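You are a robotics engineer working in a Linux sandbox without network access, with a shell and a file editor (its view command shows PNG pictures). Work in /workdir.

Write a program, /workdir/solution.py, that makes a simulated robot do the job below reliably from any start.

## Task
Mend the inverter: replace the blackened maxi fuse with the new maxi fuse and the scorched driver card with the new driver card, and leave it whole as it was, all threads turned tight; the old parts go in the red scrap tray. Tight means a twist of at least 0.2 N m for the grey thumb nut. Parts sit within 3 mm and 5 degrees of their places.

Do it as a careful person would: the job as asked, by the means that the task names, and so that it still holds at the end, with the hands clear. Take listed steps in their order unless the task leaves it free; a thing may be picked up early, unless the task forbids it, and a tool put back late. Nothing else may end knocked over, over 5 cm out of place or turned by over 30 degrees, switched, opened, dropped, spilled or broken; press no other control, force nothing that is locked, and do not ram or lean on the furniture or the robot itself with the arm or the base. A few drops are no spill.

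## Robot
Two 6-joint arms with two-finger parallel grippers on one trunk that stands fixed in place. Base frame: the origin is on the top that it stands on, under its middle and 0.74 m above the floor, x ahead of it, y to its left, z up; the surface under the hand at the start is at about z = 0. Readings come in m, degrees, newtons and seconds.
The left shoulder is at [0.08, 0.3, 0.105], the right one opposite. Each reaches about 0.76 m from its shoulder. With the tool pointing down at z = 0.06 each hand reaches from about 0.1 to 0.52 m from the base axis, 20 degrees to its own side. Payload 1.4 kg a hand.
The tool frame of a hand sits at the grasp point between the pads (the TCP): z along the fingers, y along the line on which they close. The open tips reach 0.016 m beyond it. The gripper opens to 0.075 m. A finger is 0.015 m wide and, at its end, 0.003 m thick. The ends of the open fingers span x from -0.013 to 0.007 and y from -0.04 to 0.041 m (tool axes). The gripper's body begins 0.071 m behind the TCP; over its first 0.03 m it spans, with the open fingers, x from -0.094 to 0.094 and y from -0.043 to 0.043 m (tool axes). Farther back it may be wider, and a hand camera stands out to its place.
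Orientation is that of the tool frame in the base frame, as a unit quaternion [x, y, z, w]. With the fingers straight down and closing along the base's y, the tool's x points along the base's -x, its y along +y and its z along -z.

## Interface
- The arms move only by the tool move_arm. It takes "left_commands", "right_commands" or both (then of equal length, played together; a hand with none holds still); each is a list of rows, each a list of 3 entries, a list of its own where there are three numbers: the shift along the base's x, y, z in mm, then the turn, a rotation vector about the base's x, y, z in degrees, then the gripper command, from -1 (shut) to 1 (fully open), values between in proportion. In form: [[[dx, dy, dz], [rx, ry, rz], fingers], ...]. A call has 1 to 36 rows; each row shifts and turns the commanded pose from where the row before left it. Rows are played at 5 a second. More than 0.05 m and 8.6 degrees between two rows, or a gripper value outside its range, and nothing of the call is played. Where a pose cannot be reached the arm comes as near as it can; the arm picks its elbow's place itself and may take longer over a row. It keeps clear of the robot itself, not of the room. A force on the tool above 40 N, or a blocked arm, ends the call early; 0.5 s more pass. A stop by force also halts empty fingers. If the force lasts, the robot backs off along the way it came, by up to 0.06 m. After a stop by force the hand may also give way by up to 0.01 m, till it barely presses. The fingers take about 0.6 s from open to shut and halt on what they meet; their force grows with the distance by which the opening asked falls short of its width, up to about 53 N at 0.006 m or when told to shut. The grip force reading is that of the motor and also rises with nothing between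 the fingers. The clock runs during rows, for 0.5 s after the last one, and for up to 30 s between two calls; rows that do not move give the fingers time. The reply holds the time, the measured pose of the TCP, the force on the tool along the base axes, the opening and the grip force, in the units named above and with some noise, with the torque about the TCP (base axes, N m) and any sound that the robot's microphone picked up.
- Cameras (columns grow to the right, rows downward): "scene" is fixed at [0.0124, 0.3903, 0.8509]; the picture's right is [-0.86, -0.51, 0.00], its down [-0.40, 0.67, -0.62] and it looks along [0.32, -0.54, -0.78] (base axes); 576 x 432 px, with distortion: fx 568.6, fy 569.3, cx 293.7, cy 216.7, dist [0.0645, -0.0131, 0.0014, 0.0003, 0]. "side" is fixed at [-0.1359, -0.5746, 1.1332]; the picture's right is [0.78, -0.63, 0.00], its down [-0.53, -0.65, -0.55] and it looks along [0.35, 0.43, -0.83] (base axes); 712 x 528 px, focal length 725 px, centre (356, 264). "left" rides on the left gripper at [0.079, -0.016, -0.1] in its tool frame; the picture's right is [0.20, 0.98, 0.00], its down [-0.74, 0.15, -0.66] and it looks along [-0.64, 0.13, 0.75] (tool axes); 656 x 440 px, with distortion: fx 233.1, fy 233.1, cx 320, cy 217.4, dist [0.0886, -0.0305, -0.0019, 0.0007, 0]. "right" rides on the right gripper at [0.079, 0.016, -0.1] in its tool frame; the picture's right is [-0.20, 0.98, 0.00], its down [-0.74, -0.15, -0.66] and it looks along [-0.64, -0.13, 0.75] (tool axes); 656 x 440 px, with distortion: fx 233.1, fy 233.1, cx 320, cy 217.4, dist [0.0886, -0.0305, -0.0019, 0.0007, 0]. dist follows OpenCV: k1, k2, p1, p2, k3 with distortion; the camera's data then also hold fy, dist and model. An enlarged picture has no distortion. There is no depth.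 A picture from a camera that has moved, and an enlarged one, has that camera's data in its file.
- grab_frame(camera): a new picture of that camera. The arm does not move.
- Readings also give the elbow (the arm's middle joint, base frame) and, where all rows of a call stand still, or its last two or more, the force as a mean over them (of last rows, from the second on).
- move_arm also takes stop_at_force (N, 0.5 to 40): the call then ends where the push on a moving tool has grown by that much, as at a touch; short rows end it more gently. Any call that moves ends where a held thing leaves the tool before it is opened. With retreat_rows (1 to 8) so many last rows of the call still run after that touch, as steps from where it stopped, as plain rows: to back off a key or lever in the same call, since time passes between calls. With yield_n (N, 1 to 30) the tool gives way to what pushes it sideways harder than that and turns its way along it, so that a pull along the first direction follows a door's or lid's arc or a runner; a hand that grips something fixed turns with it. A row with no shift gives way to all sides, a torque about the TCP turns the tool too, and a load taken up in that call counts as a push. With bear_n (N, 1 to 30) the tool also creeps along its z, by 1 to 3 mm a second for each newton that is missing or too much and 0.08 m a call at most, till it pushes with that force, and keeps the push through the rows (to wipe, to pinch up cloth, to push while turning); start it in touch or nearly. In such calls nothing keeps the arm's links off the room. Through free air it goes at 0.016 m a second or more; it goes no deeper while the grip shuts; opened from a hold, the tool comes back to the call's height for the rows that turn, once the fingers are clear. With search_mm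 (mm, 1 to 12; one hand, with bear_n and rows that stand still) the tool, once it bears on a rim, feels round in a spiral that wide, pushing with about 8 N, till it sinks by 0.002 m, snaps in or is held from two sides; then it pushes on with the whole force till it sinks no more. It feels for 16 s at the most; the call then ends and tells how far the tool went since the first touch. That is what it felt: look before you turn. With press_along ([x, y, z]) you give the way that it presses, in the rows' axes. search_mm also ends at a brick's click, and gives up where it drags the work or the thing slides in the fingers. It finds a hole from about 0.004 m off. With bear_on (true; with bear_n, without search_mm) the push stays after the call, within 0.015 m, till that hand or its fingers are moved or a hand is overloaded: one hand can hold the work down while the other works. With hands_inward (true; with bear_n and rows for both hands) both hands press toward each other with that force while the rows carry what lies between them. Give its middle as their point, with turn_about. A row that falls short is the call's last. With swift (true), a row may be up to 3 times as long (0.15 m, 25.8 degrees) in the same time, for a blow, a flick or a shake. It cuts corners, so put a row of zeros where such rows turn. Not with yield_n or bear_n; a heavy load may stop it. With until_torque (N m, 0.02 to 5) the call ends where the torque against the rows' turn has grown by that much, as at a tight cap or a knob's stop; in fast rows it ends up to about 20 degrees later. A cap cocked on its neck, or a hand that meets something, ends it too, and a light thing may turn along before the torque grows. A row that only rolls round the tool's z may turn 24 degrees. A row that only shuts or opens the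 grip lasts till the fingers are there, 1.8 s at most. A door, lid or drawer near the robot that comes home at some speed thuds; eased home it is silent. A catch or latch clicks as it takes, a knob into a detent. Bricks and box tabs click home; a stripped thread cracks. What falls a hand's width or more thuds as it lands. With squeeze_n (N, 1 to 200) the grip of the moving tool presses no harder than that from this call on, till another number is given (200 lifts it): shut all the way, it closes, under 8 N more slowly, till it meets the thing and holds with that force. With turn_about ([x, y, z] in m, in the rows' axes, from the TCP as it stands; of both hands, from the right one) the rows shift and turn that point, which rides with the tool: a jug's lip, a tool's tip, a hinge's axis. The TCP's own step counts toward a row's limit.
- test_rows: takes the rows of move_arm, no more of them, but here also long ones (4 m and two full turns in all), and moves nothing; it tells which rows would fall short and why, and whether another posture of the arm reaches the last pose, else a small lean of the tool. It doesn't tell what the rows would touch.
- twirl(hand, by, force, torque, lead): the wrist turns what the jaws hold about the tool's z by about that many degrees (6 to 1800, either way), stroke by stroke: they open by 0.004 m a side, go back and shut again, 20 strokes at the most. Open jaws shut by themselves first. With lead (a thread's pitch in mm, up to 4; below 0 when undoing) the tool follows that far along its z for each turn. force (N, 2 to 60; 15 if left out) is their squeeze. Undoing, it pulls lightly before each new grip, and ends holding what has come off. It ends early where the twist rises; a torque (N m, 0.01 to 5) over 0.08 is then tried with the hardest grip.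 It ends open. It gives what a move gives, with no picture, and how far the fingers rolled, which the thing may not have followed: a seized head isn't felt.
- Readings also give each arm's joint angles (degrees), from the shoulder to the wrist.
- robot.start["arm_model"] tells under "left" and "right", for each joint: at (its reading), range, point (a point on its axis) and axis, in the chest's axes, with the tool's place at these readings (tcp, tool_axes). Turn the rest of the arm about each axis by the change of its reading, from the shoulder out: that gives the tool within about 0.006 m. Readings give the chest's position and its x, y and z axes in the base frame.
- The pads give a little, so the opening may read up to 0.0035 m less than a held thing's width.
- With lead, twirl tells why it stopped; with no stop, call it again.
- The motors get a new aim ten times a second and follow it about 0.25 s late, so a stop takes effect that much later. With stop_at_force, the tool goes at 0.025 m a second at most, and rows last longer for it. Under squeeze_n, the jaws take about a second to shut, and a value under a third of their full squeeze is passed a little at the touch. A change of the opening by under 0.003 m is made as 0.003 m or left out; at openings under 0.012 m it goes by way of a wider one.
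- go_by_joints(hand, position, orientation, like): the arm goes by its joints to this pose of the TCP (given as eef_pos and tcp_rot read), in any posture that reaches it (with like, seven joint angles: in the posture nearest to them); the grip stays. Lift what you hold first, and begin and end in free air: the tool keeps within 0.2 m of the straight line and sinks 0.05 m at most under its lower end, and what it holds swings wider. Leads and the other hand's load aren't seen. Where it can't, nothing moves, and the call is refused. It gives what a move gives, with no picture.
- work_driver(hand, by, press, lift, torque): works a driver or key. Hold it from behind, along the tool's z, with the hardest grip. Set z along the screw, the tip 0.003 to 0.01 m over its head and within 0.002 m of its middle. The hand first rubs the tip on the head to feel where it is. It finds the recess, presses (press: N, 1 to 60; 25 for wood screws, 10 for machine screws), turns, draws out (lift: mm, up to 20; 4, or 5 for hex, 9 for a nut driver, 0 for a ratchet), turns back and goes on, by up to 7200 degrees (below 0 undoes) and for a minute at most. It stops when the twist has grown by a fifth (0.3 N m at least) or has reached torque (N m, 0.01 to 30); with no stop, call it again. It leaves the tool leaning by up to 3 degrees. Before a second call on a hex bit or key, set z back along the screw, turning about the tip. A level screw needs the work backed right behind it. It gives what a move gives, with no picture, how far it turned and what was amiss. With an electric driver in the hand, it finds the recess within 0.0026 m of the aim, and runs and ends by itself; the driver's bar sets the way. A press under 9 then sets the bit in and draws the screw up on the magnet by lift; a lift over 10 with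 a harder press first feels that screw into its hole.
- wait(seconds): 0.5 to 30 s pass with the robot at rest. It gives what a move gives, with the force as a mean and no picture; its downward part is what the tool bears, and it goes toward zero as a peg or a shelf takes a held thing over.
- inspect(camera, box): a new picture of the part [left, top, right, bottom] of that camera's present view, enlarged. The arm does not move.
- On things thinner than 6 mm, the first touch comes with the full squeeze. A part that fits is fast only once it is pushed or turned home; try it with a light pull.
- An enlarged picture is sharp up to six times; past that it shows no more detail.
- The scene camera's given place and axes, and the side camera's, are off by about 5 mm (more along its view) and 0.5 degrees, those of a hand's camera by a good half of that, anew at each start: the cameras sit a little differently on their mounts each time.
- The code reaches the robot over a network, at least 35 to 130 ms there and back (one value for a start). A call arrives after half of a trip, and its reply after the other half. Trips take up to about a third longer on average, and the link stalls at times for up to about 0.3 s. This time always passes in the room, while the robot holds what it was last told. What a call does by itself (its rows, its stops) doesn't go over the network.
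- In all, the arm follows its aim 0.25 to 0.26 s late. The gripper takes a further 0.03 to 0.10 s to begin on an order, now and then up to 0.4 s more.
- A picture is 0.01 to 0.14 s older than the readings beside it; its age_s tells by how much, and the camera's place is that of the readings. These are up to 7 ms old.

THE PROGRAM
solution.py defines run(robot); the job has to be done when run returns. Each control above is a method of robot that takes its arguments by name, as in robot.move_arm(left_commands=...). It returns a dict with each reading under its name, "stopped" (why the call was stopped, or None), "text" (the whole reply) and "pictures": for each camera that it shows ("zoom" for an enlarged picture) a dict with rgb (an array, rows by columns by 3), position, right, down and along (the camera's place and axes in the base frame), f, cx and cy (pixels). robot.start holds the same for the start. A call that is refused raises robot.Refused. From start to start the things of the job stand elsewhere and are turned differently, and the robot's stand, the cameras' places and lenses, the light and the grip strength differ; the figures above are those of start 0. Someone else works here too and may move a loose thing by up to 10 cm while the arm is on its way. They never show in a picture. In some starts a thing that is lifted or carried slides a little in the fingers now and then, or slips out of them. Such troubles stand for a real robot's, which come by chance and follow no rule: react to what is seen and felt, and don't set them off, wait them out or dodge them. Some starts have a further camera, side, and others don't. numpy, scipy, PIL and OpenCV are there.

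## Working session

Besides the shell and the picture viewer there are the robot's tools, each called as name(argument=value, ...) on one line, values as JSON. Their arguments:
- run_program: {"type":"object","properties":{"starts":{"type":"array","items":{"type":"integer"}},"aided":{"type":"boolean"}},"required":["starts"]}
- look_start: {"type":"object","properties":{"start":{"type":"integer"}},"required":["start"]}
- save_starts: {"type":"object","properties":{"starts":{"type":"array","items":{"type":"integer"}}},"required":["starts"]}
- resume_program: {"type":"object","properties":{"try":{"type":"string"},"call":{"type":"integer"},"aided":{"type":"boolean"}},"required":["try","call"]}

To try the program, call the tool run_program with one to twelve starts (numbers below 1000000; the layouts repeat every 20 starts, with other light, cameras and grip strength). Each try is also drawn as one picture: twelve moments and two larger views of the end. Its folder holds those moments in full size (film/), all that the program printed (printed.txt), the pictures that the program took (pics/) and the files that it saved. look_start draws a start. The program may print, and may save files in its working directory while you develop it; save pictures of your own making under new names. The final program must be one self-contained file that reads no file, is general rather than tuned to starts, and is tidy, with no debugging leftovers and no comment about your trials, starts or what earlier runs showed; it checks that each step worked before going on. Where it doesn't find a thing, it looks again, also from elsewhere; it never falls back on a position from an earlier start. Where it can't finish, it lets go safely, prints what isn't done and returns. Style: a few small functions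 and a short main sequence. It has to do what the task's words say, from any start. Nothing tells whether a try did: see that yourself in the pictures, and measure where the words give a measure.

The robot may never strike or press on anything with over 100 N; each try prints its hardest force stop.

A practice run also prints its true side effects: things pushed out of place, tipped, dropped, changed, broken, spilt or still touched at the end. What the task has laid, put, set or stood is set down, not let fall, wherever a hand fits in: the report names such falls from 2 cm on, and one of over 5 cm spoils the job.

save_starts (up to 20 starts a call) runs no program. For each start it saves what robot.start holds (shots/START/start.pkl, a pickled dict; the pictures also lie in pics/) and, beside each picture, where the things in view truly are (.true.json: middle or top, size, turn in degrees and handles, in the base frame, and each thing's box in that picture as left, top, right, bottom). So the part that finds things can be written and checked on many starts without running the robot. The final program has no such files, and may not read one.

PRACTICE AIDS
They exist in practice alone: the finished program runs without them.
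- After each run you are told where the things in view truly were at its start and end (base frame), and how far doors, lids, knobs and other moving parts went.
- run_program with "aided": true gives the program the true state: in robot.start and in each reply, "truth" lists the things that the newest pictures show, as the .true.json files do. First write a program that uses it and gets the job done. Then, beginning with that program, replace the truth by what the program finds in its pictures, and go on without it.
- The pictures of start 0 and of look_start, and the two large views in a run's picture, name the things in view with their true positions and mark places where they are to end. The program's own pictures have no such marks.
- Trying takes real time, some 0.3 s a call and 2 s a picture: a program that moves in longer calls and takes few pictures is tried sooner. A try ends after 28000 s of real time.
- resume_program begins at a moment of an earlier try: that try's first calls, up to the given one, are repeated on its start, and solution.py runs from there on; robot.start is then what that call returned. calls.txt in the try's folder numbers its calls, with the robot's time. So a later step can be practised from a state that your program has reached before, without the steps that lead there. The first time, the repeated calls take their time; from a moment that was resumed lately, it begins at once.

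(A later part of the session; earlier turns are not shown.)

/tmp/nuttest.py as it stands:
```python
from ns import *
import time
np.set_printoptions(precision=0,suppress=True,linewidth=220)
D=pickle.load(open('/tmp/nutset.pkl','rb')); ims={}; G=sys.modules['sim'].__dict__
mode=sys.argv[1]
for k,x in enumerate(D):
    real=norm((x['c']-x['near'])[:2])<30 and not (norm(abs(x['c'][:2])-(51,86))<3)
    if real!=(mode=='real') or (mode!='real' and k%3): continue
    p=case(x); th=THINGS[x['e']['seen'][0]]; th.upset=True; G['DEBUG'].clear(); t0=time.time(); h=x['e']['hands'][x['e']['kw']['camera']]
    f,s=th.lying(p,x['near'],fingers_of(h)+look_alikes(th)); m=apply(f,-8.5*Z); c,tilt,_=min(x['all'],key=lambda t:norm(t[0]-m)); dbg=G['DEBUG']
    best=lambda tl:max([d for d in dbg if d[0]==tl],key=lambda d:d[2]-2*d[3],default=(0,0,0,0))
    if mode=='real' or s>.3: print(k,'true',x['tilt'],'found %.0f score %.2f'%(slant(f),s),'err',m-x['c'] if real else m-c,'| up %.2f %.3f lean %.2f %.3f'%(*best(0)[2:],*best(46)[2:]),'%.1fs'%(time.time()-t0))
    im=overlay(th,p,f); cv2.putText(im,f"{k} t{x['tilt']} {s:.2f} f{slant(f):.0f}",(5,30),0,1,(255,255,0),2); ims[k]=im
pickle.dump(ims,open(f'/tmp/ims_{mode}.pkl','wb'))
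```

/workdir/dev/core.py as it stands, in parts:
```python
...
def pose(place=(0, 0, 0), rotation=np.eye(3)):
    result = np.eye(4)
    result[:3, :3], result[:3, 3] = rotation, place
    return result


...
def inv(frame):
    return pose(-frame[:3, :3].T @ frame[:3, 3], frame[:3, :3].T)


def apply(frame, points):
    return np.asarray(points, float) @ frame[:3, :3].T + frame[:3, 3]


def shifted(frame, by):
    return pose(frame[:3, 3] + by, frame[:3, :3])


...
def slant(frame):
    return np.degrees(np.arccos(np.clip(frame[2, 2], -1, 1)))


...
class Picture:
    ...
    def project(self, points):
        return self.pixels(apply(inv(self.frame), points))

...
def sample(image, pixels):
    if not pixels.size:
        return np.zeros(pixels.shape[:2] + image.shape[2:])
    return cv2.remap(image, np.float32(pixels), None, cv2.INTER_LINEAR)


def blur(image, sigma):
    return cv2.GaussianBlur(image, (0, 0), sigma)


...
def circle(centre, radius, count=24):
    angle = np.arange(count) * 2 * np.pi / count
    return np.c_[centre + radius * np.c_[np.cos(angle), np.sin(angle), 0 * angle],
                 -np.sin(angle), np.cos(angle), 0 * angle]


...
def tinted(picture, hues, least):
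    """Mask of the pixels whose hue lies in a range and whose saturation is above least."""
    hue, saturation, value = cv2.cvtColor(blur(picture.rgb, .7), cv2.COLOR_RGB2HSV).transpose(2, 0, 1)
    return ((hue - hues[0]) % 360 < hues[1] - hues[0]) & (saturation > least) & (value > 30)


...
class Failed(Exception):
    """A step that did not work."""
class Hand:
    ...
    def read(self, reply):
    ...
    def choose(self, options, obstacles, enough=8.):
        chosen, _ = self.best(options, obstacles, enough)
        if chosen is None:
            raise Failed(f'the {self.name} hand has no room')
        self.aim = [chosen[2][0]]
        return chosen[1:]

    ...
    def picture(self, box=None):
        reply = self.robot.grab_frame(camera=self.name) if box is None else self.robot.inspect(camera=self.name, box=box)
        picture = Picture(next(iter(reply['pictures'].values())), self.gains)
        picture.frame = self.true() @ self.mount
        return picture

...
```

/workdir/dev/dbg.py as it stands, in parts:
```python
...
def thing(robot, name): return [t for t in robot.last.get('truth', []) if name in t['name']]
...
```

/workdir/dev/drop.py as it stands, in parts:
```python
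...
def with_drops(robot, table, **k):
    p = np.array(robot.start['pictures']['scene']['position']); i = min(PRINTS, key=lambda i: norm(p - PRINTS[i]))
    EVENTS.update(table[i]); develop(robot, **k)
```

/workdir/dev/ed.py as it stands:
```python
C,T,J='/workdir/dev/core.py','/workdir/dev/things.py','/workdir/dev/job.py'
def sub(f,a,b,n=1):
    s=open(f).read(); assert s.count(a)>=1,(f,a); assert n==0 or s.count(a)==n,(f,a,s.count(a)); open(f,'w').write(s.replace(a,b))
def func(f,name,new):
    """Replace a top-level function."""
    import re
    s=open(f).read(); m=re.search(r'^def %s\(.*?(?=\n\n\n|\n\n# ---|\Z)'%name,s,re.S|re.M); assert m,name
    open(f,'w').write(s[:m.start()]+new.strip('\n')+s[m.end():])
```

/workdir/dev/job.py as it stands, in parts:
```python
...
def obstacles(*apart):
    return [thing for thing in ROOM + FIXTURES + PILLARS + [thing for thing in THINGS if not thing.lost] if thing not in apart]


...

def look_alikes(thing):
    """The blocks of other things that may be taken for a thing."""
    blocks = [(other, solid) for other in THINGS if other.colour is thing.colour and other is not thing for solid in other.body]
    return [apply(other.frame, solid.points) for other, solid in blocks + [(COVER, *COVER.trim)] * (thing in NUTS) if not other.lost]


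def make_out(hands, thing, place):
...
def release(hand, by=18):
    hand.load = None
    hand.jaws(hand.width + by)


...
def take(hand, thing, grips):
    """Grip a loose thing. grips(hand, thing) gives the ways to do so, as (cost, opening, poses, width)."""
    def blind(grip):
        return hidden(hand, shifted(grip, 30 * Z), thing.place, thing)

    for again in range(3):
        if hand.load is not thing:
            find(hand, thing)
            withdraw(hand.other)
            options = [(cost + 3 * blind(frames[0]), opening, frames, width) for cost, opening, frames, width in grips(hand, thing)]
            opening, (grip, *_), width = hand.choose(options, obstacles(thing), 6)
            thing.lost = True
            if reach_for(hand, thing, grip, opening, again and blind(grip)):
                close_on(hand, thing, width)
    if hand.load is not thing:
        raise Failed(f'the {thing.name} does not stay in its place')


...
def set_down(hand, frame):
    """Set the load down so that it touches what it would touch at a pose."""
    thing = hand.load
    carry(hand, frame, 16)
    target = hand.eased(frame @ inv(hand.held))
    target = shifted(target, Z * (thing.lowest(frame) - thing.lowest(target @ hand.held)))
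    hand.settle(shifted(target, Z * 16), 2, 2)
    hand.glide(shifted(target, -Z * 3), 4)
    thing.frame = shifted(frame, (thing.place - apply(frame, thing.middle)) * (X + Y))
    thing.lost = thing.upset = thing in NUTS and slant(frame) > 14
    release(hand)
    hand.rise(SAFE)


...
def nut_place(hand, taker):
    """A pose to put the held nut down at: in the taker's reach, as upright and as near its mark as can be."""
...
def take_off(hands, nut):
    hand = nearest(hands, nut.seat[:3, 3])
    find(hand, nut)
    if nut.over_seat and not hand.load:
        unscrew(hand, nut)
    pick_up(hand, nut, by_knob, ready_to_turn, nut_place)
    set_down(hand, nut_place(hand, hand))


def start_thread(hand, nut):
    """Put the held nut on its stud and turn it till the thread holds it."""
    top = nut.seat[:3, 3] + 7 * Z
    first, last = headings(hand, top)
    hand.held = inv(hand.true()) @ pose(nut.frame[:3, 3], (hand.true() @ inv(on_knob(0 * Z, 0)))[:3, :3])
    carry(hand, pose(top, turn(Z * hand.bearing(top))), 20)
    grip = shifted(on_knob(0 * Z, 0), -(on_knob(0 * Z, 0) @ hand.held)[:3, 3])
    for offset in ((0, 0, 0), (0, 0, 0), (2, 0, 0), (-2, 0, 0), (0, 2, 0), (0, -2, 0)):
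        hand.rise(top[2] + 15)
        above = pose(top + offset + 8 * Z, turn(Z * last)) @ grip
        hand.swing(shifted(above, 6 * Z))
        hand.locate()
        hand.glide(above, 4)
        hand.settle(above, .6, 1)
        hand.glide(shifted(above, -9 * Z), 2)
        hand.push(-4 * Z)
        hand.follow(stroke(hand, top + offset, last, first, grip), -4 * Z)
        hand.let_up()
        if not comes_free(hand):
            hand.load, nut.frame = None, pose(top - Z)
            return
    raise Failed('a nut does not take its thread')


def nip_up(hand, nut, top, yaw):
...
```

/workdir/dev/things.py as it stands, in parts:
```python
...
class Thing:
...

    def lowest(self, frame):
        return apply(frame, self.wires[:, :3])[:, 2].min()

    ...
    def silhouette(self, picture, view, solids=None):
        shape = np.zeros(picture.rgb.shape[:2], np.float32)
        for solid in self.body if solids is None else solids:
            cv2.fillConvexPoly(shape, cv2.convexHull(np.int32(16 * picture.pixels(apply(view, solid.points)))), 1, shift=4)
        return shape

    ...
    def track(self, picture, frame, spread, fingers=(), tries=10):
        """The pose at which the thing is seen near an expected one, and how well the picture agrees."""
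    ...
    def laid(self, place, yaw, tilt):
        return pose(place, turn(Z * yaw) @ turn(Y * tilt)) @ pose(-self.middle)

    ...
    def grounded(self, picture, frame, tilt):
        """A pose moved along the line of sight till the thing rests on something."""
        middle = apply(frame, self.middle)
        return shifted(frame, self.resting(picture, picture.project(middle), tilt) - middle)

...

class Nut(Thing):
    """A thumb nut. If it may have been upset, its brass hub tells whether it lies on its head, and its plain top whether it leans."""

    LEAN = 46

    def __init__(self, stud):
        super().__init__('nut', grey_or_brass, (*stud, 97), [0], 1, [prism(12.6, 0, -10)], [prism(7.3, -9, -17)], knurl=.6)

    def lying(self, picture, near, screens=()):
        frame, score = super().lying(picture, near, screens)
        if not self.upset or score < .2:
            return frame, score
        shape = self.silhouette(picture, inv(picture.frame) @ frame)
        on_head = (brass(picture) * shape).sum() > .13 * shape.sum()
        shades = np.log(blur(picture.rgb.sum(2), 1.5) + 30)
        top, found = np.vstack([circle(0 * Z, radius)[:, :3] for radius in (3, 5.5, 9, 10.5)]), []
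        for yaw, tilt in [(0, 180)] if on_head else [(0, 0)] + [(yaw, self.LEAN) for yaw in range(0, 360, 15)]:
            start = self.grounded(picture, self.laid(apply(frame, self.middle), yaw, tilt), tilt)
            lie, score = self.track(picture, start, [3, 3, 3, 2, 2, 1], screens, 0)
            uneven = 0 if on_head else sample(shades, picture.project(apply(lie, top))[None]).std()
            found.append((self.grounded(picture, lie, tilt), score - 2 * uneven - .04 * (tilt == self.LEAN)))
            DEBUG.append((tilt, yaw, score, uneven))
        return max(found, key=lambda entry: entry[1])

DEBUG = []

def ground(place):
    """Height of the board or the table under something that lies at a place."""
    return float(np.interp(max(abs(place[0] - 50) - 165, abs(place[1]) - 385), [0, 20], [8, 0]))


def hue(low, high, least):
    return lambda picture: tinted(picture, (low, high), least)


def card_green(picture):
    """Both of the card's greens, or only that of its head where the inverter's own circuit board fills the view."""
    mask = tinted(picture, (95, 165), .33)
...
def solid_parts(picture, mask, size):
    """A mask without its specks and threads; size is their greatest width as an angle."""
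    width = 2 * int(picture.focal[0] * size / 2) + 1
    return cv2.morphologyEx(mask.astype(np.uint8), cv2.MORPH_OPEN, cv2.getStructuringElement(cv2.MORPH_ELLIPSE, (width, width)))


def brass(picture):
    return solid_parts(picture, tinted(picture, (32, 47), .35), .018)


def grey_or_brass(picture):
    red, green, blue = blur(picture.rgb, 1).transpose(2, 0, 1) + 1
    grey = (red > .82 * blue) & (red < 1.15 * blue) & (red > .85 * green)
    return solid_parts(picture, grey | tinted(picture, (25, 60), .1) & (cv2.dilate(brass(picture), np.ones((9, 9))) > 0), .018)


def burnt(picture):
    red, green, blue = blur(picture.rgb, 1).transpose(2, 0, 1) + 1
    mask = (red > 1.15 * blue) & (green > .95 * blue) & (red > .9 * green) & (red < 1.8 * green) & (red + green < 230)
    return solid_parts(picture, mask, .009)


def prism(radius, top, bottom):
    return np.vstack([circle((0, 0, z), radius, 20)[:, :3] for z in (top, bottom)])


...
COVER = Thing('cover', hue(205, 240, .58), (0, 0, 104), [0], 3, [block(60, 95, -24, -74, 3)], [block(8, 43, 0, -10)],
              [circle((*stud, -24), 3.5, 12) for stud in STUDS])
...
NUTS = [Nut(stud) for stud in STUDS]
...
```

```bash
cd /workdir && export PYTHONPATH=$PYTHONPATH:/workdir/dev && cat > /tmp/e1.py <<'EOF'
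from ed import *
s=open(T).read()
a=s.index('class Nut(Thing):'); b=s.index('def ground(place):')
s=s[:a]+'''class Nut(Thing):
    """A thumb nut. If it may have been upset, its brass hub tells whether it lies on its head, and its plain top whether it leans."""

    LEAN = 46

    def __init__(self, stud):
        super().__init__('nut', self.metal, (*stud, 97), [0], 1, [prism(12.6, 0, -10)], [prism(7.3, -9, -17)], knurl=.6)

    def metal(self, picture):
        red, green, blue = blur(picture.rgb, 1).transpose(2, 0, 1) + 1
        mask = (red > .82 * blue) & (red < 1.15 * blue) & (red > .85 * green)
        if self.upset:
            mask |= tinted(picture, (25, 60), .1) & (cv2.dilate(brass(picture), np.ones((9, 9))) > 0)
        return solid_parts(picture, mask, .018)

    def left_at(self, frame):
        place = apply(frame, self.middle)
        self.lost = self.upset = slant(frame) > 14
        self.frame = frame if self.upset else self.laid(np.r_[place[:2], ground(place) + self.height], 0, 0)

    def lying(self, picture, near, screens=()):
        frame, score = super().lying(picture, near, screens)
        if not self.upset or score < .2:
            return frame, score
        shape = self.silhouette(picture, inv(picture.frame) @ frame)
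        on_head = (brass(picture) * shape).sum() > .13 * shape.sum()
        shades = np.log(blur(picture.rgb.sum(2), 1.5) + 30)
        top, found = np.vstack([circle(0 * Z, radius)[:, :3] for radius in (3, 5.5, 9, 10.5)]), []
        for yaw, tilt in [(0, 180)] if on_head else [(0, 0)] + [(yaw, self.LEAN) for yaw in range(0, 360, 15)]:
            start = self.grounded(picture, self.laid(apply(frame, self.middle), yaw, tilt), tilt)
            lie, score = self.track(picture, start, [3, 3, 3, 2, 2, 1], screens, 0)
            uneven = 0 if on_head else sample(shades, picture.project(apply(lie, top))[None]).std()
            found.append((score - 3 * min(uneven, .15) - .04 * (tilt == self.LEAN), self.grounded(picture, lie, tilt), score))
        return max(found, key=lambda entry: entry[0])[1:]


'''+s[b:]
a=s.index('def grey_or_brass(picture):'); b=s.index('def burnt(picture):')
s=s[:a]+s[b:]
open(T,'w').write(s)
sub(T,'''    def lowest(self, frame):
''','''    def left_at(self, frame):
        """Take note that it has been let go at a pose."""
        self.frame = frame

    def lowest(self, frame):
''')
sub(J,'''    thing.frame = shifted(frame, (thing.place - apply(frame, thing.middle)) * (X + Y))
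    thing.lost = thing.upset = thing in NUTS and slant(frame) > 14
    release(hand)
''','''    thing.left_at(shifted(frame, (thing.place - apply(frame, thing.middle)) * (X + Y)))
    release(hand)
''')
func(J,'look_alikes','''
def look_alikes(thing):
    """The blocks of other things that may be taken for a nut."""
    blocks = [(nut, *nut.body) for nut in NUTS if nut is not thing] + [(COVER, *COVER.trim)] if thing in NUTS else []
    return [apply(other.frame, solid.points) for other, solid in blocks if not other.lost]
''')
sub(J,'''            opening, (grip, *_), width = hand.choose(options, obstacles(thing), 6)
            thing.lost = True
''','''            thing.lost = True
            opening, (grip, *_), width = hand.choose(options, obstacles(thing), 6)
''')
sub(J,'''            return
    raise Failed('a nut does not take its thread')
''','''            return
    set_down(hand, nut_place(hand, hand))
    nut.lost = nut.upset = True
    raise Failed('a nut does not take its thread')
''')
EOF
python3 /tmp/e1.py && sed -i 's/; G\[.DEBUG.\].clear()//; s/; dbg=G\[.DEBUG.\]/; dbg=[]/' /tmp/nuttest.py && grep -n "left_at\|upset" dev/job.py dev/core.py dev/things.py && ./mk.sh dev/core.py dev/things.py dev/job.py dev/dbg.py dev/r.py && python3 dev/lint.py solution.py && (cd /tmp && timeout 500 python3 /tmp/nuttest.py real | cut -c1-70)
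```

```text
dev/job.py:165:        thing.upset = True
dev/job.py:236:    thing.left_at(shifted(frame, (thing.place - apply(frame, thing.middle)) * (X + Y)))
dev/job.py:422:    nut.lost = nut.upset = True
dev/core.py:477:                thing.lost = thing.upset = True
dev/things.py:15:        self.lost = self.upset = False
dev/things.py:40:    def left_at(self, frame):
dev/things.py:150:    """A thumb nut. If it may have been upset, its brass hub tells whether it lies on its head, and its plain top whether it leans."""
dev/things.py:160:        if self.upset:
dev/things.py:164:    def left_at(self, frame):
dev/things.py:166:        self.lost = self.upset = slant(frame) > 14
dev/things.py:167:        self.frame = frame if self.upset else self.laid(np.r_[place[:2], ground(place) + self.height], 0, 0)
dev/things.py:171:        if not self.upset or score < .2:
unused ['run']
0 true 180 found 180 score 0.48 err [1. 0. 0.] | up 0.00 0.000 lean 0.
3 true 180 found 1 score 0.08 err [-15.  -2. -71.] | up 0.00 0.000 lea
9 true 180 found 2 score 0.06 err [-12.   2. -71.] | up 0.00 0.000 lea
19 true 180 found 0 score 0.02 err [-24. -23.  72.] | up 0.00 0.000 le
35 true 0 found 0 score 0.96 err [ 1. -0. -0.] | up 0.00 0.000 lean 0.
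36 true 0 found 0 score 0.95 err [ 1. -0. -0.] | up 0.00 0.000 lean 0.
37 true 0 found 0 score 0.95 err [ 1. -0. -0.] | up 0.00 0.000 lean 0.
38 true 46 found 46 score 0.95 err [0. 1. 0.] | up 0.00 0.000 lean 0.0
40 true 180 found 178 score 0.60 err [-0.  2. -1.] | up 0.00 0.000 lea
84 true 0 found 1 score 0.75 err [ 1. -1. -0.] | up 0.00 0.000 lean 0.
129 true 180 found 180 score 0.68 err [ 1. -2. -1.] | up 0.00 0.000 le
130 true 180 found 180 score 0.63 err [ 0. -2. -1.] | up 0.00 0.000 le
131 true 180 found 179 score 0.64 err [ 1. -2. -1.] | up 0.00 0.000 le
142 true 180 found 179 score 0.69 err [ 1. -1. -1.] | up 0.00 0.000 le
143 true 180 found 180 score 0.63 err [ 1. -2. -1.] | up 0.00 0.000 le
144 true 180 found 179 score 0.67 err [ 1. -2. -1.] | up 0.00 0.000 le
156 true 180 found 180 score 0.60 err [ 1. -2. -1.] | up 0.00 0.000 le
159 true 180 found 179 score 0.69 err [ 1. -2. -1.] | up 0.00 0.000 le
160 true 180 found 179 score 0.67 err [ 1. -2. -1.] | up 0.00 0.000 le
173 true 180 found 179 score 0.66 err [ 1. -2. -1.] | up 0.00 0.000 le
174 true 180 found 178 score 0.62 err [ 1. -2. -1.] | up 0.00 0.000 le
176 true 180 found 179 score 0.64 err [ 0. -2. -1.] | up 0.00 0.000 le
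190 true 180 found 180 score 0.59 err [ 1. -2. -1.] | up 0.00 0.000 le
192 true 180 found 180 score 0.64 err [ 0. -1. -1.] | up 0.00 0.000 le
200 true 180 found 180 score 0.60 err [1. 1. 0.] | up 0.00 0.000 lean 
214 true 180 found 180 score 0.59 err [-0.  1.  0.] | up 0.00 0.000 le
226 true 180 found 179 score 0.59 err [-0.  1.  1.] | up 0.00 0.000 le
234 true 180 found 180 score 0.60 err [0. 1. 1.] | up 0.00 0.000 lean 
242 true 180 found 179 score 0.59 err [-0.  1.  1.] | up 0.00 0.000 le
254 true 180 found 178 score 0.62 err [ 0. -1. -1.] | up 0.00 0.000 le
262 true 0 found 0 score 0.94 err [ 1.  1. -0.] | up 0.00 0.000 lean 0
263 true 180 found 180 score 0.63 err [-0. -1. -1.] | up 0.00 0.000 le
264 true 180 found 179 score 0.57 err [ 0. -1. -1.] | up 0.00 0.000 le
275 true 180 found 180 score 0.63 err [ 0. -1. -1.] | up 0.00 0.000 le
276 true 180 found 179 score 0.59 err [ 0. -1. -1.] | up 0.00 0.000 le
290 true 180 found 179 score 0.56 err [ 0. -1. -1.] | up 0.00 0.000 le
299 true 180 found 180 score 0.64 err [-0. -1. -1.] | up 0.00 0.000 le
304 true 180 found 178 score 0.61 err [ 0. -2. -1.] | up 0.00 0.000 le
312 true 180 found 180 score 0.64 err [-0. -1. -1.] | up 0.00 0.000 le
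317 true 180 found 179 score 0.60 err [ 1. -1. -1.] | up 0.00 0.000 le
325 true 0 found 0 score 0.92 err [-0.  1. -0.] | up 0.00 0.000 lean 0
326 true 0 found 0 score 0.95 err [ 0. -0. -0.] | up 0.00 0.000 lean 0
327 true 0 found 46 score 0.11 err [-30. -14.  74.] | up 0.00 0.000 le
340 true 0 found 46 score 0.10 err [-31. -13.  74.] | up 0.00 0.000 le
352 true 0 found 1 score 0.93 err [-0.  1. -0.] | up 0.00 0.000 lean 0
353 true 0 found 0 score 0.78 err [-0.  1. -0.] | up 0.00 0.000 lean 0
354 true 0 found 1 score 0.95 err [-0.  1.  1.] | up 0.00 0.000 lean 0
355 true 0 found 2 score 0.92 err [-1.  1.  1.] | up 0.00 0.000 lean 0
356 true 45 found 45 score 0.96 err [0. 0. 0.] | up 0.00 0.000 lean 0.
357 true 45 found 45 score 0.96 err [0. 0. 0.] | up 0.00 0.000 lean 0.
358 true 45 found 45 score 0.96 err [0. 0. 0.] | up 0.00 0.000 lean 0.
359 true 45 found 45 score 0.95 err [0. 0. 0.] | up 0.00 0.000 lean 0.
360 true 45 found 45 score 0.96 err [0. 0. 0.] | up 0.00 0.000 lean 0.
361 true 0 found 1 score 0.96 err [1. 1. 1.] | up 0.00 0.000 lean 0.00
362 true 0 found 1 score 0.95 err [-0.  1.  1.] | up 0.00 0.000 lean 0
363 true 0 found 46 score 0.94 err [2. 1. 3.] | up 0.00 0.000 lean 0.0
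364 true 0 found 0 score 0.85 err [0. 1. 1.] | up 0.00 0.000 lean 0.00
365 true 0 found 1 score 0.95 err [ 1. -0. -0.] | up 0.00 0.000 lean 0
372 true 0 found 0 score 0.93 err [-0. -0. -0.] | up 0.00 0.000 lean 0
379 true 0 found 0 score 0.94 err [-0. -0. -0.] | up 0.00 0.000 lean 0
380 true 45 found 46 score 0.96 err [ 0. -0.  0.] | up 0.00 0.000 lean
381 true 45 found 46 score 0.96 err [0. 0. 0.] | up 0.00 0.000 lean 0.
```

```bash
cd /workdir && export PYTHONPATH=$PYTHONPATH:/workdir/dev && cat > dev/r_drop2.py <<'EOF'

def run(robot):
    A = '*'
    with_drops(robot, {
        0: {2: (A, 0), 4: (A, .6)},
        1: {3: (A, .5), 5: (A, 0)},
        2: {4: (A, .8), 2: (A, .3)},
        3: {5: (A, 0), 3: (A, .7)},
        5: {2: (A, .8), 4: (A, 0)},
        8: {3: (A, 0), 5: (A, .8)},
        19: {4: (A, 0), 2: (A, .6)},
        4: {5: (A, .6), 3: (A, .2)},
        7: {2: (A, .4), 4: (A, .3)},
        12: {3: (A, .9), 5: (A, .3)},
        14: {4: (A, .5), 2: (A, .9)},
        17: {5: (A, .9), 3: (A, 0)}}, last=6)
EOF
./mk.sh dev/core.py dev/things.py dev/job.py dev/dbg.py dev/r.py && (timeout 500 python3 dev/fake.py 0 | tail -5 | cut -c1-200) ; ./mk.sh dev/core.py dev/things.py dev/job.py dev/dbg.py dev/drop.py dev/r_drop2.py && python3 dev/lint.py solution.py; grep -h "DROP" runs/034_start*/printed.txt | grep nut | head -30; grep -l "slipped" runs/03[0-3]_start*/printed.txt | xargs grep -h slipped
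```

```text
get_ready True 8 1.9s | survey True 32 6.7s | take_off True 57 1.1s | take_off True 55 1.7s | take_off True 57 1.8s | take_off True 55 1.7s | lift_off True 13 0.7s | lift_off True 12 0.6s | scrap True
unused ['run']
DROP 2 117 nut [-48.  82. 128.]
DROP 3 236 nut [100.  75. 128.]
DROP 3 197 nut [140.  55. 131.]
DROP 16 1364 nut [117. -84.  74.]
DROP 4 298 nut [ 47. -84. 127.]
DROP 15 1291 nut [118.  29.  80.]
DROP 5 382 nut [139. -63. 129.]
DROP 4 251 nut [-46. -84. 127.]
DROP 4 272 nut [108. -83. 118.]
DROP 5 384 nut [ 54. -91. 127.]
DROP 5 457 nut [107. -48. 131.]
DROP 17 1562 nut [152. -29.  79.]
DROP 2 117 nut [ 84.  86. 126.]
DROP 14 1647 nut [  5.  86. 129.]
DROP 2 120 nut [ 14.  88. 126.]
DROP 14 1219 nut [118.  83.  71.]
DROP 3 201 nut [ 55.  87. 129.]
DROP 15 1416 nut [109. 125.  71.]
13 844 Trouble: the cover has slipped from the fingers.
```

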